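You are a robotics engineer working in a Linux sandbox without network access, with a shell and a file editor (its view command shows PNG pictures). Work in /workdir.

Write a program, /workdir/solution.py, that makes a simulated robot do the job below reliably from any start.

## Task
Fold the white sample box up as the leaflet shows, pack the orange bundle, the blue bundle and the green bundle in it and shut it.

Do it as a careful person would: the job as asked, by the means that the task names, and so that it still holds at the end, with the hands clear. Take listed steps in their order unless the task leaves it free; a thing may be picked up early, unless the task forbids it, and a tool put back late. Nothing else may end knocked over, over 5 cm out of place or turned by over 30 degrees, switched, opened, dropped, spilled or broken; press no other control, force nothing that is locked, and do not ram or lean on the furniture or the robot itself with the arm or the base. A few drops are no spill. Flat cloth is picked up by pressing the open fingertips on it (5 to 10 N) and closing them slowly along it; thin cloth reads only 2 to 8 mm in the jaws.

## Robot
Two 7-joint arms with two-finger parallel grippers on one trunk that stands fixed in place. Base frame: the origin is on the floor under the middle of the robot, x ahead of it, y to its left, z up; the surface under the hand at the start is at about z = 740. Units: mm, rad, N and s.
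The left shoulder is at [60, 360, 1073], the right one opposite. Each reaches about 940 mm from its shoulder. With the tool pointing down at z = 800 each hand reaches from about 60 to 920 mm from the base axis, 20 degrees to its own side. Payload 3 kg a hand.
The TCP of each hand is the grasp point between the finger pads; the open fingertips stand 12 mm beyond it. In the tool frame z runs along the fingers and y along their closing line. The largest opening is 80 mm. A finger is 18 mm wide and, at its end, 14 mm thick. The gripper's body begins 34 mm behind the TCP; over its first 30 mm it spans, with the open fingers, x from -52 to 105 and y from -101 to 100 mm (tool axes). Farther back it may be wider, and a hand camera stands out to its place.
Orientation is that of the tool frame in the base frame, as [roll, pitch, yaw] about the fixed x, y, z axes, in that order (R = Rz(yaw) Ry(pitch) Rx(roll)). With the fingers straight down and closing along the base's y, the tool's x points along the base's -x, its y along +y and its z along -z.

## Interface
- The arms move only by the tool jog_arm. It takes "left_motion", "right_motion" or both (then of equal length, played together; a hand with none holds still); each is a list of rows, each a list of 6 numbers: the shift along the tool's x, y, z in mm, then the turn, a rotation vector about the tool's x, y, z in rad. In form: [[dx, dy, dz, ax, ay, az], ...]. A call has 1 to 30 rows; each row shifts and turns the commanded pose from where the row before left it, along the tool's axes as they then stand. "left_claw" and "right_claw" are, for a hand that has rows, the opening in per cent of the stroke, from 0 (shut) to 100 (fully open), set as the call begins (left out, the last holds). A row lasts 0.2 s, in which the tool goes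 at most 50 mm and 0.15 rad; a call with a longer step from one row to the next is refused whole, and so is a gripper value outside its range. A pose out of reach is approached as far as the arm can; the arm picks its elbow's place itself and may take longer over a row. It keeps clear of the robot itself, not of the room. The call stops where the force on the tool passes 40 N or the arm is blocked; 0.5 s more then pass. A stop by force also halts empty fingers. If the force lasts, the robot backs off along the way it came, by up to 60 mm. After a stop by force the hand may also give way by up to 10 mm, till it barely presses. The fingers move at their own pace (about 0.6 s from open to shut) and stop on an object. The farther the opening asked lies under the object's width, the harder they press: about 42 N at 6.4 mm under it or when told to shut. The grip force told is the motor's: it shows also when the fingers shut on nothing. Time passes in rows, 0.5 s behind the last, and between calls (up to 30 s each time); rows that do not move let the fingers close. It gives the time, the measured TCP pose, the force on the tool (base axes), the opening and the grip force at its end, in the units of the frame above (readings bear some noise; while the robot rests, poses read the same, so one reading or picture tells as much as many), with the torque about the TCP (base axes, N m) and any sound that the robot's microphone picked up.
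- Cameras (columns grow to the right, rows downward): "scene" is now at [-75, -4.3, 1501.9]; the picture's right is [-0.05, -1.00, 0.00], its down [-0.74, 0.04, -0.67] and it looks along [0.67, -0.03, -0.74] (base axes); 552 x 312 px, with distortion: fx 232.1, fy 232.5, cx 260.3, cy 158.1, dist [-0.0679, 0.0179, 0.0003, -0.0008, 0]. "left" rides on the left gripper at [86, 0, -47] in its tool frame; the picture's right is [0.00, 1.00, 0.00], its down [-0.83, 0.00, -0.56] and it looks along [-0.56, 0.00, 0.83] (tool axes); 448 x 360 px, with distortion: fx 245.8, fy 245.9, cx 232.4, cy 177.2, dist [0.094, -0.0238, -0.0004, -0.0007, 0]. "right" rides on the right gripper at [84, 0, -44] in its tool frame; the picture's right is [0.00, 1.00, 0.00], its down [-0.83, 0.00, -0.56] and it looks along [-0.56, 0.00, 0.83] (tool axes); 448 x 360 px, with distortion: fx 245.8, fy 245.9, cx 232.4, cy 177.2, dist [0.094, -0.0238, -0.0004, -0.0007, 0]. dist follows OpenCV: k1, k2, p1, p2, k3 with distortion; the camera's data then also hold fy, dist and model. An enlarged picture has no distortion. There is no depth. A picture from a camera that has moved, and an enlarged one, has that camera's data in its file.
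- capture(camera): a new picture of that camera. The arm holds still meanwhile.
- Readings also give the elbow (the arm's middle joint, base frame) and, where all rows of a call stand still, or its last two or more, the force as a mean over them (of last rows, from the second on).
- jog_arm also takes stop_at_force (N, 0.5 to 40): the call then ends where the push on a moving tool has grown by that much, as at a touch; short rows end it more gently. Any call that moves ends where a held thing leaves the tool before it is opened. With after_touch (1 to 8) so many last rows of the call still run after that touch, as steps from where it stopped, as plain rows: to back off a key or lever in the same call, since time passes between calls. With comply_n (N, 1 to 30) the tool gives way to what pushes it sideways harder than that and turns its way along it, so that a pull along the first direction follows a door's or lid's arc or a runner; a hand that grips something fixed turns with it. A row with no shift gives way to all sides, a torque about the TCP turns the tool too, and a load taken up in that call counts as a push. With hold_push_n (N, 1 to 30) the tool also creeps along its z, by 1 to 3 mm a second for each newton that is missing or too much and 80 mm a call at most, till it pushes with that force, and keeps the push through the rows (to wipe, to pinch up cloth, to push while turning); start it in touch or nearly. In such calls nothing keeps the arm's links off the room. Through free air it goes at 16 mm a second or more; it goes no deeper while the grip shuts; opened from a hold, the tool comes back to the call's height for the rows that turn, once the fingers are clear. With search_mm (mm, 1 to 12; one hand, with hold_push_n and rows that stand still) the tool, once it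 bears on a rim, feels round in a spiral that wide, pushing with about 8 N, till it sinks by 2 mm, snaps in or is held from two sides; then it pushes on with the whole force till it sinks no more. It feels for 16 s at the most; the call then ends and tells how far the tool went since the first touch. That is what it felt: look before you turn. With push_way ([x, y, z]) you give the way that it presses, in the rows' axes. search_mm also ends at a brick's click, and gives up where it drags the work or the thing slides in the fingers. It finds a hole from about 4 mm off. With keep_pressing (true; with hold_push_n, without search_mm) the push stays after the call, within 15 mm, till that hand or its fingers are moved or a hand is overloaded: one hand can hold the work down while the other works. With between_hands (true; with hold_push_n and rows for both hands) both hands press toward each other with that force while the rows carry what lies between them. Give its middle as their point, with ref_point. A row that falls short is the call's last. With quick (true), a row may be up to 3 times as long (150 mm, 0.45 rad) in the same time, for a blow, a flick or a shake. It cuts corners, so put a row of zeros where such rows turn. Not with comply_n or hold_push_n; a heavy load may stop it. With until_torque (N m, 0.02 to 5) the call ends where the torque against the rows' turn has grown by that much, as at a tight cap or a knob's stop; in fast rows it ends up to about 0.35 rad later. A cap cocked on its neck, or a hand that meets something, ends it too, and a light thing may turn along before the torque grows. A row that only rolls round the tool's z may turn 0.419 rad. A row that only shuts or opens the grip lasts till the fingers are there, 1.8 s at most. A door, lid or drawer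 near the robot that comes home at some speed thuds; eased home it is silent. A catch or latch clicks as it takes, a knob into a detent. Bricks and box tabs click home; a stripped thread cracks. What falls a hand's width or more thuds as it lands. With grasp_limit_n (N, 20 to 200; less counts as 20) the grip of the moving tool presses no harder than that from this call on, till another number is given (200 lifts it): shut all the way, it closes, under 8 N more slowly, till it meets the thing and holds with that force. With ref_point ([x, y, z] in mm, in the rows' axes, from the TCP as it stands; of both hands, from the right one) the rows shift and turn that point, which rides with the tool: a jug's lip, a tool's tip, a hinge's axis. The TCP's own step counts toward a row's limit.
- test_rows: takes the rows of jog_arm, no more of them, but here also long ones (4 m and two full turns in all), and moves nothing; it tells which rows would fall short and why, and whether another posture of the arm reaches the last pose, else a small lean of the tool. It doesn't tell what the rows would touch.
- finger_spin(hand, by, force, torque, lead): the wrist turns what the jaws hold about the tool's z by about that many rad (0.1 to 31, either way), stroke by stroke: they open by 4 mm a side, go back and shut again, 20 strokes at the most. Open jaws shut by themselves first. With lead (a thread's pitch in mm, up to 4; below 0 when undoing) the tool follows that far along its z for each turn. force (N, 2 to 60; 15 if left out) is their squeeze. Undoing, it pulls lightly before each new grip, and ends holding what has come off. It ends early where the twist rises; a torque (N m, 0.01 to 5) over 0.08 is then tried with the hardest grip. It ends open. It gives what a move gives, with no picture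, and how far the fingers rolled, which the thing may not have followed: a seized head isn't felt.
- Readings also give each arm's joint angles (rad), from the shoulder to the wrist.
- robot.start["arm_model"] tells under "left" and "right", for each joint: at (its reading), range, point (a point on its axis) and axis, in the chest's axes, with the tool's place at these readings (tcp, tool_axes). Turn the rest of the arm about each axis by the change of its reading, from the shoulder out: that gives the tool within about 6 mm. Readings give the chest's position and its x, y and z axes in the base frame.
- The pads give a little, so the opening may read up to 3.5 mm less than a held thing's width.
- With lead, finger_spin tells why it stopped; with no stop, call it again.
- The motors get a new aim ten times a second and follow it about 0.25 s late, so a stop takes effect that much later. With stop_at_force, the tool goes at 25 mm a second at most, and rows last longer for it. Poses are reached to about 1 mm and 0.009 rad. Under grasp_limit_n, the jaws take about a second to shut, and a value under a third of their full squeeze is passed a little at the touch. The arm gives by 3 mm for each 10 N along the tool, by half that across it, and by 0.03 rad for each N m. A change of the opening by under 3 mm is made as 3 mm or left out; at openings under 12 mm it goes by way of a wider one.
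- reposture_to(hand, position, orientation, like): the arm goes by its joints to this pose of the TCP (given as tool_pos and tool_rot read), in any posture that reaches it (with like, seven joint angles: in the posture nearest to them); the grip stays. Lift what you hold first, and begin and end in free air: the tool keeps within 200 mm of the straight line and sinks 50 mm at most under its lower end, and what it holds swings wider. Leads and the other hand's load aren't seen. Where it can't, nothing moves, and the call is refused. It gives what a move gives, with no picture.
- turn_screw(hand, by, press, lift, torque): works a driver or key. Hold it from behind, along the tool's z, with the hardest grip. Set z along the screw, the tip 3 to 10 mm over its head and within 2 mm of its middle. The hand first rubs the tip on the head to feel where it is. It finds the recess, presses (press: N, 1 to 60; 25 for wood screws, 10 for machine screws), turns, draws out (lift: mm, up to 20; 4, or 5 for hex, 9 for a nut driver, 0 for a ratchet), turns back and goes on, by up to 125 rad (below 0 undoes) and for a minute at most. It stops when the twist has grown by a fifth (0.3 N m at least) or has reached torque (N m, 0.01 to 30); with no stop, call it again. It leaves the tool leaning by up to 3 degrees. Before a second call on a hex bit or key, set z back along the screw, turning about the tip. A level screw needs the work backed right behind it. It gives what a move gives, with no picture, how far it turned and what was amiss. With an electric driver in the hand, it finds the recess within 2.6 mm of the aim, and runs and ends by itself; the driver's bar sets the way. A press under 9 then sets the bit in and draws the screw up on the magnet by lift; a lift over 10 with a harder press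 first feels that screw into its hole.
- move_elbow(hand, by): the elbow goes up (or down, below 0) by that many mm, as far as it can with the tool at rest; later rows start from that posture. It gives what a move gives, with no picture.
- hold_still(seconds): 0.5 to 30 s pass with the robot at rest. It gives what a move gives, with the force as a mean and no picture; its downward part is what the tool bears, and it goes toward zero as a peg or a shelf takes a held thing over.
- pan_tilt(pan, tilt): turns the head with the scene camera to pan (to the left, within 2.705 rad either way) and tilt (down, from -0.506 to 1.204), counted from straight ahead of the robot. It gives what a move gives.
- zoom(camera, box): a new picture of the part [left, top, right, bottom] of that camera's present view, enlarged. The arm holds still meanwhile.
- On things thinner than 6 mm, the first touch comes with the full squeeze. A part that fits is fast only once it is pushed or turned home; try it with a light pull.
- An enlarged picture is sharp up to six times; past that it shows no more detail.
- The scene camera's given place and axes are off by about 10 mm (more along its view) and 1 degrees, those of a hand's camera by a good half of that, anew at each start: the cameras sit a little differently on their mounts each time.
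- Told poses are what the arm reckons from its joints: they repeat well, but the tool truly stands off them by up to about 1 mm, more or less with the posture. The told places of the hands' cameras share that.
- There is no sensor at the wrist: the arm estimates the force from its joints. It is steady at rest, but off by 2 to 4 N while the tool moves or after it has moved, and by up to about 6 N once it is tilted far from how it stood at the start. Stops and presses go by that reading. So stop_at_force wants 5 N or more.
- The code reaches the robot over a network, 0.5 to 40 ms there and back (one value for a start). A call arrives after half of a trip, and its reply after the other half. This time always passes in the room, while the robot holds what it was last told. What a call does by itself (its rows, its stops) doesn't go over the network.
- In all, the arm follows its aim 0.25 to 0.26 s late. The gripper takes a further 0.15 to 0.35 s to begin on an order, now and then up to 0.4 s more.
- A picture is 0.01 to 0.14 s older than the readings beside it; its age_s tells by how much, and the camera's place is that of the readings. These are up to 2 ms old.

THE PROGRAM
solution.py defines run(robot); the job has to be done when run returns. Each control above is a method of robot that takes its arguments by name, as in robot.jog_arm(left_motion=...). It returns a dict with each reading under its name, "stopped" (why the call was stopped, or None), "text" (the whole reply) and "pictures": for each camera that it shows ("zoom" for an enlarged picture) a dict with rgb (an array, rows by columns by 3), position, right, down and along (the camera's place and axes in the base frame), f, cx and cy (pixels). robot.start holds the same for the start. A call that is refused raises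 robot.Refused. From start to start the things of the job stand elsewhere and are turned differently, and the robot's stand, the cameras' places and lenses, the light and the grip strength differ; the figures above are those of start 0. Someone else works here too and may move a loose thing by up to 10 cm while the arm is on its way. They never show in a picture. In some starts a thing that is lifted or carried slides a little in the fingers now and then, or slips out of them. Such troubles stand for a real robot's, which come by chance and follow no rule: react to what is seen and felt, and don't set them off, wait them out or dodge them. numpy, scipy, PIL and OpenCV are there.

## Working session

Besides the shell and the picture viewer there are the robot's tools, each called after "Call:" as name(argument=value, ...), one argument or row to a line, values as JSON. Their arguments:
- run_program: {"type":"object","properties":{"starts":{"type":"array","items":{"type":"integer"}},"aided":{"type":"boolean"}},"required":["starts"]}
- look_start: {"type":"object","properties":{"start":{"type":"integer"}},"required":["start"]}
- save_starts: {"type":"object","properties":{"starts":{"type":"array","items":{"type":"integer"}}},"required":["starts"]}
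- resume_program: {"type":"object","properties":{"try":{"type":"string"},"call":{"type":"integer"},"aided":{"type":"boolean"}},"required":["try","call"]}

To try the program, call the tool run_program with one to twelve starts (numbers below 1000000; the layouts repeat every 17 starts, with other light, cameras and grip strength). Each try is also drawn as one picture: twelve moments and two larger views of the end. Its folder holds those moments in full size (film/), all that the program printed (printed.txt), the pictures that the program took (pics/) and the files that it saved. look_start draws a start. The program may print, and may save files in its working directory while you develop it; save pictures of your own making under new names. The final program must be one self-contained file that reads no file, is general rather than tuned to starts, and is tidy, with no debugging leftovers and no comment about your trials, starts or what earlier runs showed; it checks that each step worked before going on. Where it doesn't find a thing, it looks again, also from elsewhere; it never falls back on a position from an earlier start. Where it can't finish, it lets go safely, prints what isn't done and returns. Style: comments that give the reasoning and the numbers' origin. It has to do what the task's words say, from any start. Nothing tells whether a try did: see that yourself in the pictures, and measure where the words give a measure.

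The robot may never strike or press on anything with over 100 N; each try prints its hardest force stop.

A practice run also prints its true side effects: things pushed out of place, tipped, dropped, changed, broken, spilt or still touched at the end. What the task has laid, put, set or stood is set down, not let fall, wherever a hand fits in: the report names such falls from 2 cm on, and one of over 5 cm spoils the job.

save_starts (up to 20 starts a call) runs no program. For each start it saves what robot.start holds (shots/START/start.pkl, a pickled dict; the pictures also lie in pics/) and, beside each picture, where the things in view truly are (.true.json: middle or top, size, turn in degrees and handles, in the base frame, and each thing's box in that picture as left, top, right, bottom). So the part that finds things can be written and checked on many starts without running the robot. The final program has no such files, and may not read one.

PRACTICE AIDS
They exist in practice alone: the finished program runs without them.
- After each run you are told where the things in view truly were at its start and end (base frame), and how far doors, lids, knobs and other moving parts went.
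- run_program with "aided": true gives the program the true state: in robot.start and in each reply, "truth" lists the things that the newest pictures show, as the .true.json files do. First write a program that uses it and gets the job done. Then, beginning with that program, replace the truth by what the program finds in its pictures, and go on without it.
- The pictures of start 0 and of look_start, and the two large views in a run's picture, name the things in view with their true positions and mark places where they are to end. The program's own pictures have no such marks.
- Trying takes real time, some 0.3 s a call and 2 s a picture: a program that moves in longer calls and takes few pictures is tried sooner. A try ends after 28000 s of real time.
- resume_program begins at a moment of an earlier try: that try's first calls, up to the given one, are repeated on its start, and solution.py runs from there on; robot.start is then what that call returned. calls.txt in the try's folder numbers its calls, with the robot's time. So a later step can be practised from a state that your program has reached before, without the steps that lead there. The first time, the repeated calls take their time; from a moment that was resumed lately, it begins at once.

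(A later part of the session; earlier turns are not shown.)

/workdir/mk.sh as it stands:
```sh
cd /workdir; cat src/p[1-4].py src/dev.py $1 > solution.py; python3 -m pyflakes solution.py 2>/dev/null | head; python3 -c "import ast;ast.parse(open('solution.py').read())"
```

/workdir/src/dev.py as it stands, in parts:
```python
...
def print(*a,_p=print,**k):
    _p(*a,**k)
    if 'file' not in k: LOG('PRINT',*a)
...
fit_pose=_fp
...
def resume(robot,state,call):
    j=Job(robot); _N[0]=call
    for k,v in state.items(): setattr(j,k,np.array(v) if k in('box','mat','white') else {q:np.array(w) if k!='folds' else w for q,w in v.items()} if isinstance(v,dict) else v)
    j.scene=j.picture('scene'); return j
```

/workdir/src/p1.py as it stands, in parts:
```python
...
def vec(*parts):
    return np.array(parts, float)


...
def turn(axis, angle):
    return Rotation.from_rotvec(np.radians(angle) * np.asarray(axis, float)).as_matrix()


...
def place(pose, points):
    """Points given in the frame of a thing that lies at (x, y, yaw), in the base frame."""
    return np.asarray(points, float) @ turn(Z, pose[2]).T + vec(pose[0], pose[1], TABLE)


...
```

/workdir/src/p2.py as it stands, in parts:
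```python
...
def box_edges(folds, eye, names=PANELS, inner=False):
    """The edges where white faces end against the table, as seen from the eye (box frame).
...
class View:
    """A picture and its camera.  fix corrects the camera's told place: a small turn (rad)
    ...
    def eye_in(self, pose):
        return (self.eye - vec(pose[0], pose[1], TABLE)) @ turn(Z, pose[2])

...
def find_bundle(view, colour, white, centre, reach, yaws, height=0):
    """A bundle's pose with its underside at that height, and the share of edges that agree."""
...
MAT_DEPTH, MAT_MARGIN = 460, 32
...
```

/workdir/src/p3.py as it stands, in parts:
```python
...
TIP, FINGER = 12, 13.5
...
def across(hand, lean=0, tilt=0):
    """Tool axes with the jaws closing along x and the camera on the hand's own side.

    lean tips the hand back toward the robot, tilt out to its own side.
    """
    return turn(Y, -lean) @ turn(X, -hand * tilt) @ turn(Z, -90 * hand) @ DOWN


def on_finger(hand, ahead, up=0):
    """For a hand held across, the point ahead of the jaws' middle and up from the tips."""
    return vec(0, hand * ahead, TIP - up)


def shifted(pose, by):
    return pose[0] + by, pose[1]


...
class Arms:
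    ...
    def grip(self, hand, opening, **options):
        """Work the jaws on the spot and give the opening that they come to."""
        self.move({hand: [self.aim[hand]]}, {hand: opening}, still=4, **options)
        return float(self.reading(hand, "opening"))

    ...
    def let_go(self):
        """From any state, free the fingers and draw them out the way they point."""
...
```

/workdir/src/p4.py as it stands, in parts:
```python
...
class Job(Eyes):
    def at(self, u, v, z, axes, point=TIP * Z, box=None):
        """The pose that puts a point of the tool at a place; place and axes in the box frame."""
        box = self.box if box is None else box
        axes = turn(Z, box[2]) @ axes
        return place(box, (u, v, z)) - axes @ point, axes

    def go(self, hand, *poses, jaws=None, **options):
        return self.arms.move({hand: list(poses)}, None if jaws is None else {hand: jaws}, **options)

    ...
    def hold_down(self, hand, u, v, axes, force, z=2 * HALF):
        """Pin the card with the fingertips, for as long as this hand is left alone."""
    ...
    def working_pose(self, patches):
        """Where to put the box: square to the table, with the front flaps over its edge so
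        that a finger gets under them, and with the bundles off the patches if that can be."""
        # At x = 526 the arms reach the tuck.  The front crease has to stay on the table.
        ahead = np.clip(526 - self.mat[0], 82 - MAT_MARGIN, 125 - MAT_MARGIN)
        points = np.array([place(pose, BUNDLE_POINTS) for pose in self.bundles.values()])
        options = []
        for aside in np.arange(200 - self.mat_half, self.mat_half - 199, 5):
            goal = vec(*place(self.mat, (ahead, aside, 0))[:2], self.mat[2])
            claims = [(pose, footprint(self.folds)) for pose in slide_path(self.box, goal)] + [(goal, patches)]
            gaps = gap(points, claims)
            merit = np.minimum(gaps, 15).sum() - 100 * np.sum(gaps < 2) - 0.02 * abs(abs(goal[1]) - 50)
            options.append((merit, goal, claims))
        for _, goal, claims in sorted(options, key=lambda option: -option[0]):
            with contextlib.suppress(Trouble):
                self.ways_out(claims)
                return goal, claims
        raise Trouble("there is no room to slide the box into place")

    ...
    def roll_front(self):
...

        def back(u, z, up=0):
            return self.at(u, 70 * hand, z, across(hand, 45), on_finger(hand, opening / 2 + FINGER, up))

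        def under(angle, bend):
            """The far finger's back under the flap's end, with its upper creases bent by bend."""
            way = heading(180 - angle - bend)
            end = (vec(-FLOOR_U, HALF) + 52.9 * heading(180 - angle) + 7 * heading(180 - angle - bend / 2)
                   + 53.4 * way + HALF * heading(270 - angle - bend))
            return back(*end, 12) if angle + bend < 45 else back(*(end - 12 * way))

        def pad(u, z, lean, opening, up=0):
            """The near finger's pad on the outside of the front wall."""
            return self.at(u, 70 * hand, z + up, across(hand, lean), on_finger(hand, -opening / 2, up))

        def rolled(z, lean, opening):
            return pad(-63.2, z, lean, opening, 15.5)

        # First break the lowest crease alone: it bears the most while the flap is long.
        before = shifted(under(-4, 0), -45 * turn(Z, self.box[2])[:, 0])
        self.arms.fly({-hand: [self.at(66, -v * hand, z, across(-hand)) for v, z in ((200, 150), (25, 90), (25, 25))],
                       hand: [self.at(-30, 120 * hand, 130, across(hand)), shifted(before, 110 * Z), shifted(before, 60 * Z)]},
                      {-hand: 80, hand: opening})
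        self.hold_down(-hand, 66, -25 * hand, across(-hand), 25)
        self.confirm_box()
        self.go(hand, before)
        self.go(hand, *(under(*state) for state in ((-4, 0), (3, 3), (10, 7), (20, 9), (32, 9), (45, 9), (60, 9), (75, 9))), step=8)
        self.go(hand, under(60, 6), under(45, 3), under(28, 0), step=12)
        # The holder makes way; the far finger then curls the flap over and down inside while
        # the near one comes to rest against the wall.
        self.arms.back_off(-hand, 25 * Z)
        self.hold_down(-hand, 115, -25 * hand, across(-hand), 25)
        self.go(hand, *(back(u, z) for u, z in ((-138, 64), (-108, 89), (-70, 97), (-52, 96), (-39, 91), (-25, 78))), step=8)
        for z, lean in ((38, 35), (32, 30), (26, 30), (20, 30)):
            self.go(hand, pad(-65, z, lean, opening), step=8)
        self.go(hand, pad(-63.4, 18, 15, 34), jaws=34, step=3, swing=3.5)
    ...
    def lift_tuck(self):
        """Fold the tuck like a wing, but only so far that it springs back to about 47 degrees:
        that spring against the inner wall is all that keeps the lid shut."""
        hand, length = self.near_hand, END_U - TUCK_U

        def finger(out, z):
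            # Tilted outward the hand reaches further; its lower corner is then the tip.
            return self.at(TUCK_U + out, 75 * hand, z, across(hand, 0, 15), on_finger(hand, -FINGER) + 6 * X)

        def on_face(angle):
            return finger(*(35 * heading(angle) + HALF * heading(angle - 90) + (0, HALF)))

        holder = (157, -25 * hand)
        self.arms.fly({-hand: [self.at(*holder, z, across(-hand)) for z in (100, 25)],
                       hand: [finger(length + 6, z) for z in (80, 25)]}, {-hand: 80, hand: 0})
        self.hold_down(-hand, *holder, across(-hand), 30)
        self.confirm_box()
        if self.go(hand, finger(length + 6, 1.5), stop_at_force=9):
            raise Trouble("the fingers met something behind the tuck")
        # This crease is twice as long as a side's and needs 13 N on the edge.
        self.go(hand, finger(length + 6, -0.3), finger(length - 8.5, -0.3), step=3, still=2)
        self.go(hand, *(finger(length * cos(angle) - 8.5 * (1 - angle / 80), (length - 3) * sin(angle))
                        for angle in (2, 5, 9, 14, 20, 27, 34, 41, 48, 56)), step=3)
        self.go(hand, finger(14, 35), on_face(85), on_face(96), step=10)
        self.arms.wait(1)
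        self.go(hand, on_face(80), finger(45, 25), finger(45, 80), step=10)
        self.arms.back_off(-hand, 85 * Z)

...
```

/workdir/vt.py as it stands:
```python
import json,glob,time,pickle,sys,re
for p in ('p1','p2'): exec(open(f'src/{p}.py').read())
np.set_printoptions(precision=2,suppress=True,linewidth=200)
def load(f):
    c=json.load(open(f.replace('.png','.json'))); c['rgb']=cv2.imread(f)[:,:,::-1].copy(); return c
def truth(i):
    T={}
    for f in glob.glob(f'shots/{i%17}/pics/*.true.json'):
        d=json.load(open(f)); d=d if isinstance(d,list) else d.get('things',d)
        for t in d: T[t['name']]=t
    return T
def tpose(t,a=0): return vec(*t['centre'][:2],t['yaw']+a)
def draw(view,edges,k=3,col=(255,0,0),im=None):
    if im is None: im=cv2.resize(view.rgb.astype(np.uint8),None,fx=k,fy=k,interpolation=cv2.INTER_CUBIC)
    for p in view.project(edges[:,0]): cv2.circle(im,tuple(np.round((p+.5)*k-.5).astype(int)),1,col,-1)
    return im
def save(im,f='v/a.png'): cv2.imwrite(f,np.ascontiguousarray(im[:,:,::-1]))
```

```bash
cd /workdir
python3 - <<'E'
s=open('src/p4.py').read()
s=s.replace('''        def back(u, z, up=0):
            return self.at(u, 70 * hand, z, across(hand, 45), on_finger(hand, opening / 2 + FINGER, up))

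        def under(angle, bend):''','''        def back(u, z, up=0, opening=opening):
            return self.at(u, 70 * hand, z, across(hand, 45), on_finger(hand, opening / 2 + FINGER, up))

        def under(angle, bend, opening=0):''')
s=s.replace("return back(*end, 12) if angle + bend < 45 else back(*(end - 12 * way))","return back(*end, 12, opening) if angle + bend < 45 else back(*(end - 12 * way), 0, opening)")
s=s.replace("before = shifted(under(-4, 0), -45 * turn(Z, self.box[2])[:, 0])","# The robot's own stand leaves no more room than this behind the flap.\n        before = shifted(under(-4, 0), -19 * turn(Z, self.box[2])[:, 0])")
s=s.replace("{-hand: 80, hand: opening})\n        self.hold_down(-hand, 66","{-hand: 80, hand: 0})\n        self.hold_down(-hand, 66")
s=s.replace("self.go(hand, under(60, 6), under(45, 3), under(28, 0), step=12)","self.go(hand, under(60, 6), under(45, 3), under(28, 0), under(28, 0, opening), step=12)\n        self.arms.grip(hand, opening)")
s=s.replace("82 - MAT_MARGIN, 125 - MAT_MARGIN)","82 - MAT_MARGIN, 145 - MAT_MARGIN)")
open('src/p4.py','w').write(s)
E
cat > lg.sh <<'E'
# sh lg.sh run [from-pattern] : compact log
d=$(ls -d /workdir/runs/$1* | tail -1)
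sed -n "/${2:-.}/,\$p" $d/log.txt | grep -v "SEE.*find_bundle.* \(0\.[6-9]\|1\.\).*\|SEE.*box .*\(0\.[7-9][0-9]\|1\.00\)\( true.*\)\?$\| home:[0-9]* .*o[0-9.]*$" | sed 's/STATE.*//; s/  */ /g' | cut -c1-${3:-170}
E
cat > rs.sh <<'E'
# sh rs.sh run stage [more stages..] : build a resume program, print the call number
d=$(ls -d /workdir/runs/$1* | tail -1); shift
l=$(grep "^STAGE $1 " $d/log.txt | tail -1); n=$(echo "$l" | cut -d' ' -f4)
cat > x.py <<F
def run(robot):
    j=resume(robot,${l#*STATE },$n)
    try:
        for n in "$*".split(): getattr(j,n)()
    except Trouble as t: print('STOPPED',t); j.arms.let_go()
F
sh mk.sh x.py; echo $d $n
E
sh rs.sh 041 fold_front fold_lid_flaps pack shut; sed -n 160,170p runs/041_start0/calls.txt; python3 off.py 0 1 5 13
```

```text
/workdir/runs/041_start0 166
160 270.2 s jog_arm
161 272.1 s jog_arm
162 273.7 s jog_arm
163 275.4 s jog_arm
164 276.7 s jog_arm
165 279.7 s jog_arm
166 279.7 s zoom
167 283.5 s jog_arm
168 284.8 s jog_arm
169 286.1 s jog_arm
170 286.2 s zoom
0 fold_ears      arms  50 nub/nub | short 0 0 | low 46 lbody | q4min 1.24 | lim 0.42 l2 | xmax 812  [526. -61.   0.]
0 shut           arms  28 nub/l6 | short 0 0 | low 24 rnub | q4min 1.15 | lim 0.08 l7 | xmax 861  [526. -61.   0.]
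   aside blue -1 [ 593. -362. -171.] -> [ 598. -364. -180.]
1 fold_ears      arms  50 nub/nub | short 0 0 | low 46 lbody | q4min 1.10 | lim 0.38 l2 | xmax 812  [526. -96.   0.]
5 fold_ears      arms  45 nub/bulge | short 0 0 | low 46 lbody | q4min 0.69 | lim 0.24 l2 | xmax 812  [ 526. -151.    0.]
5 shut           arms  28 nub/l6 | short 0 0 | low 24 rnub | q4min 1.23 | lim 0.06 l7 | xmax 861  [526. -40.   0.]
13 fold_ears      arms  50 nub/nub | short 0 0 | low 46 lbody | q4min 1.28 | lim 0.42 l4 | xmax 812  [526.  49.   0.]
13 shut           arms  28 l6/nub | short 0 0 | low 24 lnub | q4min 1.19 | lim 0.14 l4 | xmax 861  [526.  49.   0.]
```

Call:
resume_program(
  try="041_start0",
  call=165,
  aided=true,
)

```text
start 0: the program ran to its end; ended at 621 s after 214 calls; force stops 1, the hardest at 40 N; side effects: none; picture: runs/043_start0/film.png
truly, at the start (base frame, mm): white sample box middle [571.0, -52.0, 741.0], turned -90.0 degrees; orange bundle middle [721.0, 168.0, 748.0], turned 3.0 degrees; white sample box inside top [573.0, -52.0, 743.0], turned -90.0 degrees; blue bundle middle [612.0, -315.0, 748.0], turned 14.0 degrees; green bundle middle [671.0, 251.0, 748.0], turned 5.0 degrees; black thumb nut middle [650.0, 358.0, 747.0], turned -90.0 degrees; white sample box right front ear middle [484.0, -205.0, 741.0], turned to -0.0 degrees (shut 90.0, open 0.0); black thumb nut middle [720.0, 358.0, 747.0], turned -90.0 degrees; white sample box right side middle [571.0, -205.0, 741.0], turned to 0.0 degrees (shut 90.0, open 0.0); clamp bar middle [720.0, 415.0, 744.0], turned 0.0 degrees; scrap tray middle [540.0, 460.0, 752.0], turned -90.0 degrees; black thumb nut middle [790.0, 358.0, 747.0], turned -90.0 degrees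; wire staple middle [600.0, -405.0, 757.0], turned -90.0 degrees; white sample box right back ear middle [659.0, -205.0, 741.0], turned to 0.0 degrees (shut 90.0, open 0.0); white sample box front wall middle [483.0, -52.0, 741.0], turned to -0.0 degrees (shut 90.0, open 0.0); wire staple middle [645.0, -405.0, 757.0], turned -90.0 degrees
truly, at the end (base frame, mm): white sample box middle [531.0, -58.0, 741.0], turned -89.0 degrees; orange bundle middle [536.0, -57.0, 751.0], turned -89.0 degrees; blue bundle middle [535.0, -58.0, 767.0], turned 91.0 degrees; green bundle middle [537.0, -57.0, 783.0], turned -89.0 degrees; wire staple middle [600.0, -405.0, 757.0], turned -90.0 degrees; scrap tray middle [540.0, 460.0, 752.0], turned -90.0 degrees; wire staple middle [645.0, -405.0, 757.0], turned -90.0 degrees; black thumb nut middle [650.0, 358.0, 747.0], turned -90.0 degrees; wire staple middle [690.0, -405.0, 757.0], turned -90.0 degrees; notched rail middle [570.0, -605.0, 753.0], turned -90.0 degrees; white sample box right lid wing middle [538.0, -178.0, 776.0], turned to 94.7 degrees (shut 90.0, open 0.0); white sample box right side middle [534.0, -184.0, 768.0], turned to 90.4 degrees (shut 90.0, open 0.0); clamp bar middle [720.0, 415.0, 744.0], turned 0.0 degrees; black thumb nut middle [720.0, 358.0, 747.0], turned -90.0 degrees; white sample box right back ear middle [592.0, -153.0, 768.0], turned to 89.5 degrees (shut 90.0, open 0.0); long squeegee middle [713.0, 590.0, 768.0], turned -90.0 degrees
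truly, parts that move: white sample box right front ear turns from 90 (shut) to 0 (open) degrees: -0 at the start, -64.2 to 147.9 on the way, 89.6 at the end; white sample box right side turns from 90 (shut) to 0 (open) degrees: 0 at the start, 0 to 156.5 on the way, 90.4 at the end; white sample box right back ear turns from 90 (shut) to 0 (open) degrees: 0 at the start, -64.2 to 148 on the way, 89.5 at the end; white sample box front wall turns from 90 (shut) to 0 (open) degrees: -0 at the start, -0.1 to 90.8 on the way, 89.5 at the end; white sample box left lid wing turns from 90 (shut) to 0 (open) degrees: 0 at the start, 0 to 163.8 on the way, 96.7 at the end; white sample box left back ear turns from 90 (shut) to 0 (open) degrees: 0 at the start, -59.1 to 148 on the way, 89.5 at the end; white sample box lid turns from 90 (shut) to 0 (open) degrees: -0 at the start, -0 to 92 on the way, 92 at the end; white sample box left side turns from 90 (shut) to 0 (open) degrees: 0 at the start, 0 to 154.9 on the way, 90.4 at the end
While trying to lock the front wall: stopped in row 4 (right hand): the force on the tool passed its limit at 40 N (the readings are from after the stop); the commanded pose is now the measured one
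While trying to lock the front wall: left hand out of reach, approached as far as the arm can: row 1 (row 1: the arm can't take that pose from this posture; short by 0.0 mm and 0.07 rad)
```

```bash
cd /workdir && sh lg.sh 043 . 200
```

```text
#167 t280 picture:647 capture box=(525,-62,0,0) or=(721,168,748,3,0) bl=(612,-315,748,14,0) gr=(671,251,748,5,0) RS=90.3 RF=85.1 RB=85.6
STAGE fold_front call 167 
#168 t284 roll_front:1058 l F[-1 3 3] d[-1.6 1.2 0.4] o0.0 r F[-1 1 -1] d[ 0.8 -1.1 -2. ] o79.6 BW=-0.1 IW=-0.1 LID=0.0 WT=-0.1 LB=85.9 FW=0.0 LF=85.1 RW=0.1
#169 t284 roll_front:1058 l F[-1 3 3] d[-0.5 -0.1 0.5] o0.0 r F[ 0 1 -1] d[ 0.9 -0.1 1. ] o79.6
#170 t286 hold_down:804 r F[-1 -1 2] d[0.3 0.1 3.7] o79.6 STOP stopped in row 4 (right hand): the force on the tool passed its limit at 40 N (the readings are from after the stop); the commanded pose 
PRINT While trying to lock the front wall: stopped in row 4 (right hand): the force on the tool passed its limit at 40 N (the readings are from after the stop); the commanded pose is now the measured 
#171 t288 let_go:570 l F[-1 3 3] d[ 0. -0.1 0. ] o16.0
#172 t289 let_go:571 l F[0 2 2] d[-0.5 0.1 -0.1] o16.0 LS=90.2
#173 t290 let_go:572 l F[0 0 1] d[ 0.2 0.2 -0.4] o16.0 box=(526,-61,0,0) TK=0.0
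#174 t292 let_go:570 r F[-1 0 1] d[ 0. -0.1 -0.1] o79.6
#175 t293 let_go:571 r F[-2 1 0] d[ 0.1 -0.6 -0.5] o79.6
#176 t294 let_go:572 r F[-2 2 -1] d[0.4 0.8 0.7] o79.6
 SEE look_at_box:720 box [526.2 -61.4 0.1] 0.68 true (526, -61, 0, 0)
#179 t304 roll_front:1058 l F[-2 2 2] d[-0.3 -0.5 0. ] o0.0 r F[0 0 0] d[0.7 0.3 0.7] o79.6
#180 t305 hold_down:804 r F[-2 -2 7] d[ 0.9 -0. 3.6] o79.8
#181 t306 hold_down:806 r F[-6 -7 26] d[ 0.9 -0. 3.4] o79.8
 SEE confirm_box:743 box [526.3 -61.2 0.1] 0.39 true (526, -61, 0, 0)
 SEE search_box:738 find_box [526.3 -61.2 0.1] 0.38
#183 t307 roll_front:1063 l F[-1 2 1] d[-0.7 -1.2 0. ] o0.0
#184 t313 roll_front:1064 l F[-3 2 1] d[-0.6 -0.6 0.1] o0.0 IW=6.4 WT=7.2 LF=88.2 FW=72.9 RS=88.9 LS=88.6 RF=88.3
#185 t316 roll_front:1065 l F[0 3 4] d[-0.3 -0.9 0.8] o0.0 IW=1.4 WT=1.4 FW=33.3 LF=86.0 RF=86.4
#186 t318 roll_front:1066 l F[0 3 4] d[-0.7 -1. 1. ] o40.1
#187 t319 roll_front:1069 r F[-1 1 -1] d[ -1.4 -0.9 -10.7] o79.6
#188 t320 hold_down:804 r F[-4 -2 8] d[0.7 0.7 3.6] o79.4
#189 t322 hold_down:806 r F[-7 -6 24] d[0.9 0.8 3.4] o79.6
#190 t327 roll_front:1071 l F[-9 4 7] d[-3.5 -0.9 1.2] o39.7 box=(527,-60,0,1) BW=1.0 LF=96.9 WT=52.0 IW=10.8 FW=90.8 LS=87.9
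#191 t328 roll_front:1073 l F[-7 2 8] d[-2.2 -1.5 2.3] o39.9 box=(528,-60,0,0) BW=0.0 WT=65.3
#192 t329 roll_front:1073 l F[-6 0 10] d[-1.5 -1. 3.1] o40.1 WT=82.9
#193 t329 roll_front:1073 l F[-6 2 17] d[-2. -1.3 5.5] o40.5 IW=18.4 LS=88.6
#194 t330 roll_front:1073 l F[-3 1 10] d[-0.6 -1. 3.5] o40.3 LF=93.5 WT=97.3 LS=90.5
#195 t332 roll_front:1074 l F[-1 1 10] d[ 0.8 -1.3 3.5] o32.9 LF=92.6 IW=38.9 WT=98.3
#196 t333 roll_front:1075 l F[-2 2 10] d[ 1. -1.3 2.9] o29.4 LF=91.6 IW=51.4
#197 t335 roll_front:1076 l F[-2 0 6] d[ 1.2 -0.9 2.4] o29.8 LF=90.8 IW=58.6
#198 t336 roll_front:1077 l F[-14 5 14] d[-3.4 -0.7 3.8] o12.0 box=(529,-60,0,0) LF=89.9 IW=109.9 WT=70.2
#199 t338 roll_front:1082 l F[0 0 7] d[ 1.9 -0.7 2.8] o10.4
#200 t339 roll_front:1082 l F[ 1 -2 4] d[ 2.3 -0.6 1.9] o9.5
#201 t340 roll_front:1082 l F[ 3 -2 2] d[ 2.4 -0.5 1.4] o9.1 FW=90.0
#202 t342 roll_front:1082 l F[ 4 -1 5] d[ 3.6 -0.8 2.9] o10.3 box=(529,-60,0,1) BW=0.6 IW=102.8 WT=77.6
#203 t343 roll_front:1082 l F[ 4 -1 8] d[ 4.4 -0.8 4.5] o12.3 BW=1.2 IW=98.2 WT=82.3 HEARD click, click
#204 t345 roll_front:1082 l F[ 6 -1 8] d[ 4.4 -0.7 5. ] o15.2 IW=96.1 FW=90.5 WT=84.5
#205 t347 roll_front:1083 l F[-1 0 -2] d[ 5.3 -0.8 7.4] o35.5 box=(528,-60,0,0) BW=-0.0 IW=95.6 FW=89.5 WT=83.6 SHORT left row 1 (row 1: the arm can't take that pose from this posture; short by 0.0 mm
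PRINT While trying to lock the front wall: left hand out of reach, approached as far as the arm can: row 1 (row 1: the arm can't take that pose from this posture; short by 0.0 mm and 0.07 rad)
#206 t349 let_go:570 l F[-2 1 -2] d[-0.2 0. -0.7] o51.5
#207 t350 let_go:571 l F[-2 0 1] d[-6.3 0.3 -5.9] o51.5
#208 t351 let_go:572 l F[-2 0 1] d[ 0.4 0.3 -0.1] o51.5
#209 t353 let_go:570 r F[-2 -3 24] d[0. 0. 0.] o79.4
#210 t354 let_go:571 r F[ 0 1 -1] d[ -2.6 -0.2 -12.5] o79.6
#211 t355 let_go:572 r F[0 0 2] d[-0.3 -0.2 0.1] o79.6 RS=90.8
#212 t358 home:577 l F[-1 -1 2] d[-1. -0.3 -1.1] o51.5 r F[-1 1 0] d[0.2 0.7 0.6] o79.6 RF=89.6
STAGE fold_lid_flaps call 213 
#220 t363 lift_flap:945 l F[-2 -1 0] d[-0.2 -1.1 -0.9] o0.0 r F[-1 1 2] d[ 0.6 -0.1 0. ] o69.7 LW=0.1
#221 t365 hold_down:804 r F[-3 -1 9] d[ 0.8 -0.4 3.7] o69.9
#222 t366 hold_down:806 r F[-9 -5 30] d[ 0.8 -0.3 3.4] o69.9
 SEE confirm_box:743 box [529.2 -59.7 -0.3] 0.59 true (528, -60, 0, 0)
 SEE search_box:738 find_box [529.2 -59.8 -0.3] 0.58
#224 t368 lift_flap:949 l F[-1 0 3] d[-0.8 -0.2 -1.2] o0.0
#225 t369 lift_flap:952 l F[-2 10 6] d[-0.6 3.8 0.7] o0.0
#226 t372 lift_flap:953 l F[-2 9 7] d[0.2 3.8 1.4] o0.0 box=(529,-60,0,0) LW=52.2
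#227 t374 lift_flap:956 l F[0 1 5] d[-0.7 -1. 1.1] o0.0 LW=162.6
#228 t382 lift_flap:957 hold_still LW=163.8
#229 t386 lift_flap:958 l F[-2 1 1] d[ 0. -0.8 -1. ] o0.0 LW=97.5
#230 t388 lift_flap:959 r F[ 0 1 -1] d[ -1.2 -0.4 -14.3] o69.7
 SEE look_at_box:720 box [529.4 -59.8 -0.4] 0.68 true (529, -60, 0, 0)
 SEE look_at_box:731 fit_folds [(('wing', 1), 103.5)] 0.34
 SEE look_at_box:734 box [529.5 -59.8 -0.4] 0.67 true (529, -60, 0, 0)
 SEE look_at_box:720 box [529.4 -59.8 -0.4] 0.67 true (529, -60, 0, 0)
#240 t399 lift_flap:945 l F[-1 0 0] d[-0.2 -1.2 -0.9] o69.9 r F[-1 1 2] d[-0.3 -0.5 0.3] o0.0
#241 t401 hold_down:804 l F[-4 3 11] d[ 0.6 -1.2 3.1] o69.7
#242 t402 hold_down:806 l F[-10 6 30] d[ 0.8 -1.3 2.9] o69.7
 SEE confirm_box:743 box [529.8 -59.8 -0.4] 0.55 true (529, -60, 0, 0)
 SEE search_box:738 find_box [531.9 -59.7 -0.5] 0.58
#244 t404 lift_flap:949 r F[1 2 2] d[-1.2 -0.5 1.1] o0.0
#245 t405 lift_flap:952 r F[-2 -7 4] d[-0.9 -4.4 0.9] o0.0
#246 t408 lift_flap:953 r F[-4 -6 4] d[-0.9 -4.5 2.4] o0.0 RW=53.6
#247 t410 lift_flap:956 r F[1 1 3] d[-0.6 0.5 2.6] o0.0 RW=160.9
#248 t418 lift_flap:957 hold_still
#249 t423 lift_flap:958 r F[-2 1 -1] d[-0.3 -0.9 0.6] o0.0 RW=96.0
#250 t424 lift_flap:959 l F[-3 1 1] d[ -0.8 0.3 -14.9] o69.9
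 SEE look_at_box:720 box [532. -59.6 -0.4] 0.64 true (529, -60, 0, 0)
 SEE look_at_box:731 fit_folds [(('wing', -1), 96.0)] 0.80
 SEE look_at_box:734 box [531.9 -59.6 -0.4] 0.63 true (529, -60, 0, 0)
 SEE look_at_box:720 box [531.9 -59.8 -0.4] 0.65 true (529, -60, 0, 0)
#259 t433 lift_tuck:1125 l F[-2 2 1] d[ 0.1 -0.3 0. ] o80.0 r F[-1 2 -1] d[-0.2 -0.6 1.1] o0.0
#260 t435 hold_down:804 l F[-6 1 9] d[0.6 0.2 3.2] o80.0
#261 t436 hold_down:806 l F[-12 8 30] d[0.7 0. 3. ] o80.0
 SEE confirm_box:743 box [532.8 -60.3 -0.4] 0.61 true (529, -60, 0, 0)
 SEE search_box:738 find_box [571.6 -60.5 -0.4] 0.42
#263 t438 lift_tuck:1129 r F[-1 2 1] d[-0.3 -0.4 1.5] o0.0
#264 t441 lift_tuck:1132 r F[11 2 0] d[ 3.8 -2.3 2.7] o0.0 box=(529,-60,-1,0) TK=1.4
#265 t444 lift_tuck:1133 r F[0 1 0] d[ 0.3 -1.4 1.2] o0.0 TK=14.1
#266 t446 lift_tuck:1135 r F[-1 1 0] d[ 0.3 -1.3 1.6] o0.0
#267 t447 lift_tuck:1136 hold_still
#268 t450 lift_tuck:1137 r F[0 2 1] d[-0.1 -1.1 1.1] o0.0
#269 t451 lift_tuck:1138 l F[-2 -1 0] d[ -1.3 0.7 -15.1] o80.0
 SEE look_at_box:720 box [532.2 -59.8 -0.8] 0.57 true (529, -60, -1, 0)
 SEE search_box:738 find_box [517.7 -59.5 -0.8] 0.44
 SEE look_at_box:731 fit_folds [('tuck', 10.0)] 0.94
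#280 t462 lift_tuck:1125 l F[-3 0 2] d[-0.9 -0.2 -0.2] o80.0 r F[0 2 0] d[-0.8 -0.1 1.7] o0.0
#281 t464 hold_down:804 l F[-3 2 6] d[-0.9 -0.8 3.4] o80.0
#282 t465 hold_down:806 l F[-13 7 31] d[-0. -1.2 3.2] o80.0 box=(530,-60,-1,0)
 SEE confirm_box:743 box [533.3 -60.4 -0.8] 0.60 true (530, -60, -1, 0)
 SEE search_box:738 find_box [572.2 -60.7 -0.8] 0.39
#284 t467 lift_tuck:1129 r F[0 1 0] d[-0.3 -0.6 1.3] o0.0
#285 t469 lift_tuck:1132 r F[8 3 0] d[ 2.4 -0.9 2.7] o0.0 TK=15.3
#286 t473 lift_tuck:1133 r F[ 3 2 -4] d[ 0.3 -0.8 -0.4] o0.0 box=(530,-61,-1,0) TK=55.4
#287 t474 lift_tuck:1135 r F[5 3 2] d[ 1.4 -0.4 3.9] o0.0 TK=89.3
#288 t476 lift_tuck:1136 hold_still
#289 t479 lift_tuck:1137 r F[0 3 0] d[-0.1 0.2 1.1] o0.0 TK=46.4
#290 t480 lift_tuck:1138 l F[-2 1 1] d[ -1.3 0.7 -16.4] o80.0 box=(530,-60,-1,0)
 SEE look_at_box:720 box [533.2 -60. -0.9] 0.63 true (530, -60, -1, 0)
 SEE look_at_box:731 fit_folds [('tuck', 36.0)] 0.93
STAGE pack call 292 
#299 t489 pick:871 l F[-2 -1 0] d[-0.1 -0.5 -0.5] o50.9
#300 t491 pick:872 l F[-1 -1 2] d[ 0. 0.8 -0.7] o50.9
#301 t493 pick:874 l F[0 0 2] d[-0.1 -0.4 -0.7] o43.5
#302 t496 pack_one:1165 l F[ 0 1 -1] d[ 0.2 -0.2 -0.4] o43.5 or=(537,-60,820,-91,0)
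 SEE bundle_near:752 find_bundle orange [538.3 -59.8 -90.8] 0.54
#304 t497 pack_one:1173 l F[-1 1 -1] d[ 0.1 0.3 -0.4] o43.5 or=(537,-60,820,-90,0)
#305 t500 set_down:878 l F[-2 -1 0] d[ 0.6 0.3 -0.9] o43.5 or=(537,-60,755,-91,0)
#306 t502 set_down:879 l F[-2 -1 1] d[ 0.5 0.3 -0.7] o53.6 or=(537,-60,751,-91,0)
#307 t503 set_down:880 l F[-1 0 0] d[-0.9 -0.4 -0.1] o53.6
#316 t511 pick:871 r F[ 0 2 -2] d[-0.9 -0.4 1. ] o50.9
#317 t513 pick:872 r F[1 2 2] d[-1. -0.4 1.1] o50.9
#318 t515 pick:874 r F[1 2 1] d[-1. -0.4 1.1] o43.5
#319 t518 pack_one:1165 r F[-2 2 0] d[-0.4 -0.2 1. ] o43.5 bl=(535,-60,820,89,0)
#321 t519 pack_one:1173 r F[-2 2 -1] d[-0.6 -0.5 1.4] o43.5
#322 t521 set_down:878 r F[0 1 0] d[-0.8 -0.7 1.3] o43.5 bl=(535,-60,767,89,0)
#323 t523 set_down:879 r F[0 1 1] d[-0.9 -0.7 1.3] o53.6
#324 t525 set_down:880 r F[-1 1 -1] d[0.3 0. 0.2] o53.6
#332 t532 pick:871 l F[-2 1 0] d[-0.1 0.4 0.3] o50.5
#333 t533 pick:872 l F[-2 0 1] d[-0.6 0.9 0.6] o50.5
#334 t535 pick:874 l F[-2 0 2] d[-0.6 1. 0.4] o43.5 gr=(671,252,748,5,0)
#335 t538 pack_one:1165 l F[0 0 0] d[-0. -0.1 -0.1] o43.5 gr=(537,-60,819,-91,0)
 SEE bundle_near:752 find_bundle green [537.1 -59.6 -90.7] 0.52
#337 t539 pack_one:1173 l F[0 0 0] d[ 0.2 -0.2 -0.1] o43.5 gr=(537,-60,820,-91,0)
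#338 t541 set_down:878 l F[-1 1 3] d[0.5 0.4 0.6] o43.5 gr=(537,-60,783,-91,0)
#339 t543 set_down:879 l F[-1 1 1] d[ 0.1 0.5 -0.7] o53.6
#340 t545 set_down:880 l F[-2 0 -1] d[0.7 0. 1.1] o53.6
STAGE shut call 343 
#344 t551 close_lid:1224 l F[-1 1 2] d[ 0.4 -0.6 -0.3] o31.5 r F[0 1 1] d[0.6 0.3 0.6] o79.6
#345 t552 hold_down:804 l F[-2 3 13] d[ 0.3 -0.6 3.7] o31.4
#346 t554 hold_down:806 l F[-3 4 19] d[ 0.3 -0.6 3.6] o31.4
 SEE confirm_box:743 box [531.5 -60.6 -0.8] 0.58 true (530, -60, -1, 0)
 SEE search_box:738 find_box [531.5 -60.6 -0.8] 0.64
#348 t555 close_lid:1228 r F[-2 0 0] d[0.4 1.2 1.3] o79.6 box=(530,-61,-1,0)
#349 t557 close_lid:1229 r F[0 1 3] d[0.5 1.1 3. ] o2.9 box=(533,-61,-1,0) or=(538,-60,751,-91,0) bl=(536,-60,767,89,0) gr=(538,-60,783,-91,0) TK=89.4
#350 t564 close_lid:1230 r F[ 4 -2 11] d[-0.5 0.3 2. ] o2.9 box=(532,-61,-1,0) bl=(536,-61,767,89,0) TK=45.3 LID=12.1 LB=89.3 BW=84.4
#351 t565 close_lid:1230 r F[ 3 -1 13] d[-1. 0.3 2.2] o2.9 TK=44.7 LID=15.6 LB=90.0
#352 t566 close_lid:1233 l F[-1 1 2] d[ 0.6 0.4 -6.9] o31.5
#353 t569 close_lid:1234 l F[-1 1 0] d[-0.5 -0.4 0.4] o61.6 box=(533,-60,-1,0) bl=(536,-60,767,88,0) LID=16.6 RB=89.6 BW=89.7
#354 t572 close_lid:1235 r F[1 1 7] d[-0.5 0.9 0.3] o2.9 bl=(536,-60,767,89,0) TK=36.3 LID=56.5 BW=85.1
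#355 t575 close_lid:1236 l F[0 1 2] d[0.5 0.2 1.3] o61.6 bl=(537,-60,767,89,0) LB=89.4
#356 t576 close_lid:1237 l F[ 3 1 10] d[3.1 0.5 5.9] o62.3 BW=85.6 TK=35.3
#357 t579 close_lid:1238 r F[1 2 3] d[-1.5 1. -0.7] o35.7 bl=(536,-60,767,89,0) LID=54.7 BW=90.5 LB=90.0 TK=38.6
#358 t580 close_lid:1239 r F[3 4 3] d[ 2.2 -0.2 0.7] o35.7 or=(538,-59,751,-91,0) gr=(538,-59,783,-91,0)
#359 t583 close_lid:1240 r F[0 2 0] d[-0.1 -0.6 -0.2] o0.0 box=(529,-59,0,0) or=(535,-58,751,-90,0) bl=(533,-58,767,89,0) gr=(535,-58,783,-90,0) LID=52.2
#360 t584 close_lid:1242 r F[0 2 4] d[ 0. -0.4 -0.3] o0.0 or=(534,-58,751,-90,0) TK=55.7 LID=54.3
#361 t586 close_lid:1242 r F[-2 3 4] d[-0.6 0.3 0.9] o0.0 box=(530,-58,0,0) or=(535,-57,751,-90,0) bl=(534,-58,767,89,0) gr=(536,-57,783,-91,0) TK=60.7 LID=58.1 BW=88.5 LB=89.5
#362 t586 close_lid:1242 r F[-2 2 4] d[-0.4 0.4 -0.1] o0.0 TK=69.1 LID=63.9 BW=84.6
#363 t587 close_lid:1242 r F[-4 2 4] d[-1.2 0.4 0.7] o0.0 gr=(536,-57,783,-90,0) TK=81.4 LID=64.8 BW=83.8
#364 t588 close_lid:1242 r F[-6 2 4] d[-1.3 -0. 0.5] o0.0 or=(536,-58,751,-90,0) bl=(534,-58,767,90,0) gr=(536,-58,783,-90,0) TK=93.5
#365 t589 close_lid:1244 l F[2 0 0] d[0.4 0.7 0.9] o61.9 r F[-5 1 3] d[-0.3 -0.1 0.3] o0.0 box=(531,-58,0,0) bl=(535,-58,767,90,0) TK=96.8 LID=68.8 BW=84.6 RW=95.5
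#366 t590 close_lid:1244 l F[ 2 -1 -2] d[0.6 0.8 0.8] o61.9 r F[-5 0 2] d[-0.7 -0.6 0.8] o0.0 box=(532,-59,1,0) or=(537,-58,751,-89,0) gr=(537,-58,783,-90,0) TK=95.1 LID=72.0 BW=85.3 LW=96.9
#367 t591 close_lid:1244 l F[ 1 -1 0] d[0.6 0.3 0.6] o61.8 r F[-4 0 3] d[-0.5 -0.6 0.3] o0.0 box=(532,-58,1,0) or=(537,-57,751,-89,0) bl=(536,-58,767,90,0) gr=(538,-57,783,-90,0) LID=74.7
#368 t592 close_lid:1244 l F[ 0 0 -1] d[-0.2 0.7 1. ] o61.8 r F[-1 2 3] d[ 0.3 -0.4 0.3] o0.0 box=(531,-58,1,0) bl=(535,-58,767,91,0) gr=(537,-57,783,-89,0) LID=76.4 BW=86.0
#369 t593 close_lid:1245 l F[2 0 5] d[0.9 0.7 3.8] o61.6 TK=95.7 LID=77.2 BW=86.7
#370 t595 close_lid:1246 r F[ 0 2 -1] d[ 0.4 -0.3 -0.1] o0.0 or=(536,-57,751,-89,0) LID=78.4
#371 t596 close_lid:1247 l F[0 2 3] d[0.5 0.7 2.2] o61.6 LID=86.5 BW=87.2 TK=91.9
#372 t600 close_lid:1248 hold_still
#373 t602 close_lid:1249 l F[-2 0 1] d[-0.5 -0.5 1.2] o61.6
#374 t604 close_lid:1250 r F[0 2 0] d[ 0.4 0.1 -0.6] o0.0
#375 t606 close_lid:1251 r F[-1 2 1] d[ 0.2 -0.3 -0.4] o0.0 LID=91.9 TK=87.8 RW=94.7
#376 t615 close_lid:1252 hold_still
#377 t616 close_lid:1253 r F[ 0 2 -1] d[ 0.4 -0.4 -0.4] o0.0
#378 t617 close_lid:1254 r F[1 2 0] d[-0.2 -0.1 -0.2] o0.0
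```

View /workdir/runs/043_start0/film.png

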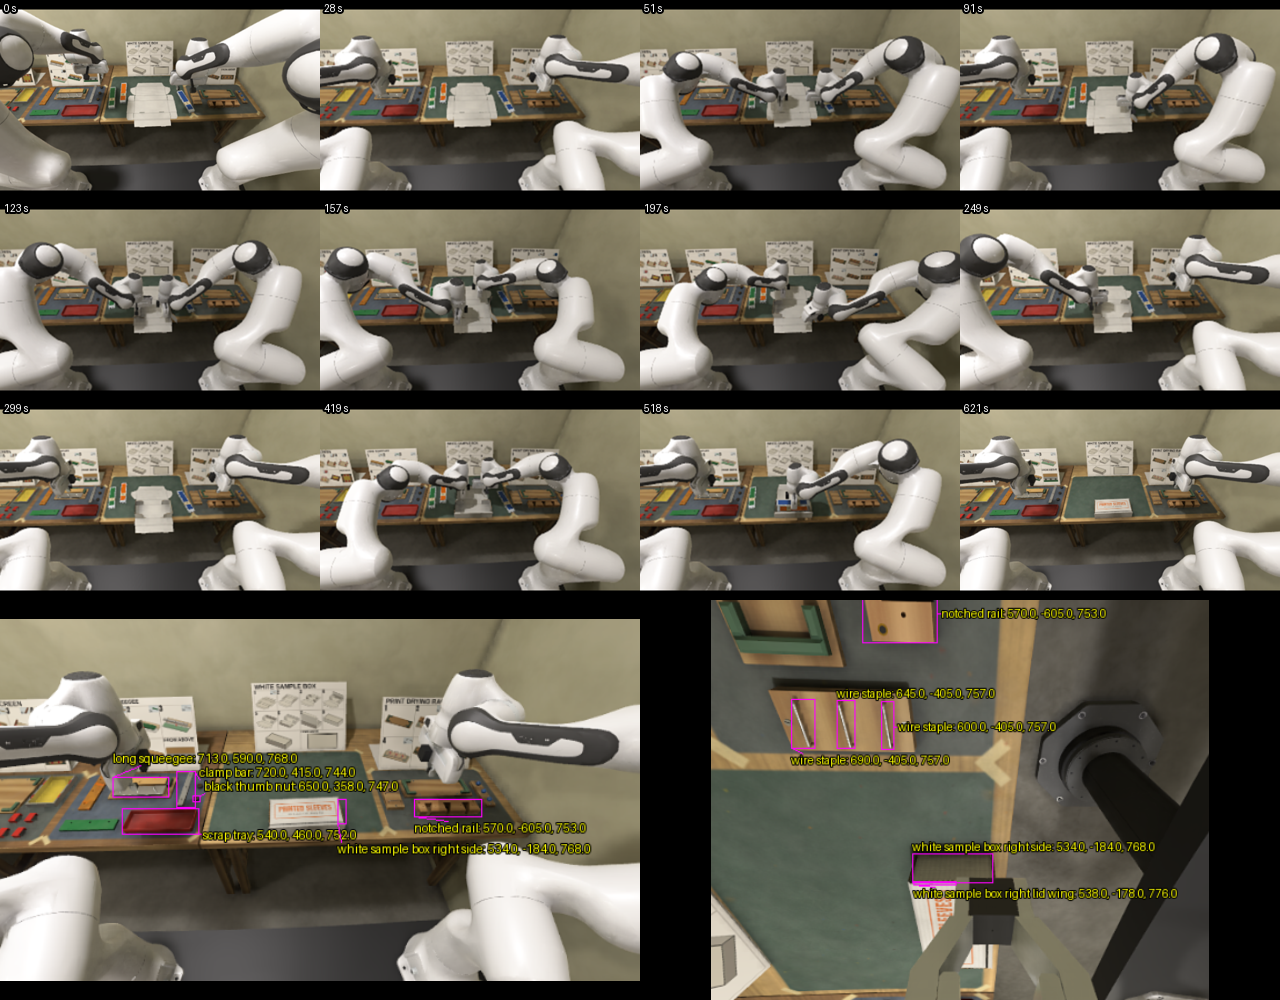

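```bash
cd /workdir
cat vt.py; ls runs/043_start0/pics | tr '\n' ' '; grep "STAGE pack" runs/043_start0/log.txt | cut -c1-1200
```

```text
import json,glob,time,pickle,sys,re
for p in ('p1','p2'): exec(open(f'src/{p}.py').read())
np.set_printoptions(precision=2,suppress=True,linewidth=200)
def load(f):
    c=json.load(open(f.replace('.png','.json'))); c['rgb']=cv2.imread(f)[:,:,::-1].copy(); return c
def truth(i):
    T={}
    for f in glob.glob(f'shots/{i%17}/pics/*.true.json'):
        d=json.load(open(f)); d=d if isinstance(d,list) else d.get('things',d)
        for t in d: T[t['name']]=t
    return T
def tpose(t,a=0): return vec(*t['centre'][:2],t['yaw']+a)
def draw(view,edges,k=3,col=(255,0,0),im=None):
    if im is None: im=cv2.resize(view.rgb.astype(np.uint8),None,fx=k,fy=k,interpolation=cv2.INTER_CUBIC)
    for p in view.project(edges[:,0]): cv2.circle(im,tuple(np.round((p+.5)*k-.5).astype(int)),1,col,-1)
    return im
def save(im,f='v/a.png'): cv2.imwrite(f,np.ascontiguousarray(im[:,:,::-1]))
199_scene.json 199_scene.png 211_zoom.json 211_zoom.png 215_zoom.json 215_zoom.png 249_zoom.json 249_zoom.png 251_zoom.json 251_zoom.png 252_zoom.json 252_zoom.png 253_zoom.json 253_zoom.png 254_zoom.json 254_zoom.png 255_zoom.json 255_zoom.png 259_zoom.json 259_zoom.png 271_zoom.json 271_zoom.png 273_zoom.json 273_zoom.png 274_zoom.json 274_zoom.png 275_zoom.json 275_zoom.png 276_zoom.json 276_zoom.png 277_zoom.json 277_zoom.png 281_zoom.json 281_zoom.png 291_zoom.json 291_zoom.png 293_zoom.json 293_zoom.png 294_zoom.json 294_zoom.png 295_zoom.json 295_zoom.png 296_zoom.json 296_zoom.png 297_zoom.json 297_zoom.png 301_zoom.json 301_zoom.png 313_zoom.json 313_zoom.png 315_zoom.json 315_zoom.png 316_zoom.json 316_zoom.png 317_zoom.json 317_zoom.png 318_zoom.json 318_zoom.png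 319_zoom.json 319_zoom.png 324_zoom.json 324_zoom.png 333_zoom.json 333_zoom.png 335_zoom.json 335_zoom.png 336_zoom.json 336_zoom.png 337_zoom.json 337_zoom.png 338_zoom.json 338_zoom.png 339_zoom.json 339_zoom.png 345_zoom.json 345_zoom.png 351_zoom.json 351_zoom.png 352_zoom.json 352_zoom.png 354_zoom.json 354_zoom.png 355_zoom.json 355_zoom.png 356_zoom.json 356_zoom.png 357_zoom.json 357_zoom.png 363_zoom.json 363_zoom.png 369_zoom.json 369_zoom.png 370_zoom.json 370_zoom.png 372_zoom.json 372_zoom.png 373_zoom.json 373_zoom.png 374_zoom.json 374_zoom.png 379_zoom.json 379_zoom.png 386_zoom.json 386_zoom.png 387_zoom.json 387_zoom.png 391_zoom.json 391_zoom.png STAGE pack call 292 STATE {'fix': {'left': [0.00301, 0.00334, -0.00644, 2.29324, -3.55426, 9.17845], 'right': [-0.00217, 0.00453, 0.00453, -6.8333, 1.32306, -17.10793], 'scene': [-0.01066, -0.0097, 0.01225, 2.2247, 1.86305, 0.1891]}, 'box': [533.0, -59.94, -0.9], 'mat': [475.82, -23.82, 0.0], 'mat_half': 310.0, 'white': [222.5, 214.37, 197.91], 'folds': {('side', -1): 90, ('ear', -1, 1): 88, ('ear', -1, -1): 90, ('side', 1): 90, ('ear', 1, 1): 86, ('ear', 1, -1): 90, 'front wall': 90, 'wall top': 85, 'inner wall': 95, ('wing', 1): 103.5, ('wing', -1): 96.0, 'tuck': 36}, 'bundles': {'orange': [721.07031, 167.50386, 2.5696], 'blue': [612.87033, -314.71028, 13.55395], 'green': [671.53549, 250.44671, 5.38068]}, 'packed': []}
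```

```bash
cd /workdir && cat > t3.py <<'E'
exec(open('vt.py').read())
fix=vec(-0.01066, -0.0097, 0.01225, 2.2247, 1.86305, 0.1891)
F={('side', -1): 90.5, ('ear', -1, 1): 86, ('ear', -1, -1): 90, ('side', 1): 90.5, ('ear', 1, 1): 86, ('ear', 1, -1): 90, 'front wall': 89.5, 'wall top': 83.6, 'inner wall': 95.6, ('wing', 1): 97.5, ('wing', -1): 96.0}
v=View(load('runs/043_start0/pics/291_zoom.png'),fix); pose=vec(529.4,-59.8,-.4)
e=box_edges(F,v.eye_in(pose)); print(fit_pose(v,e,pose))
im=draw(v,place(pose,e),3); save(im[60:900,250:1450])
E
python3 t3.py
```

```text
(array([531.95, -60.04,  -0.28]), np.float64(0.6592920353982301))
```

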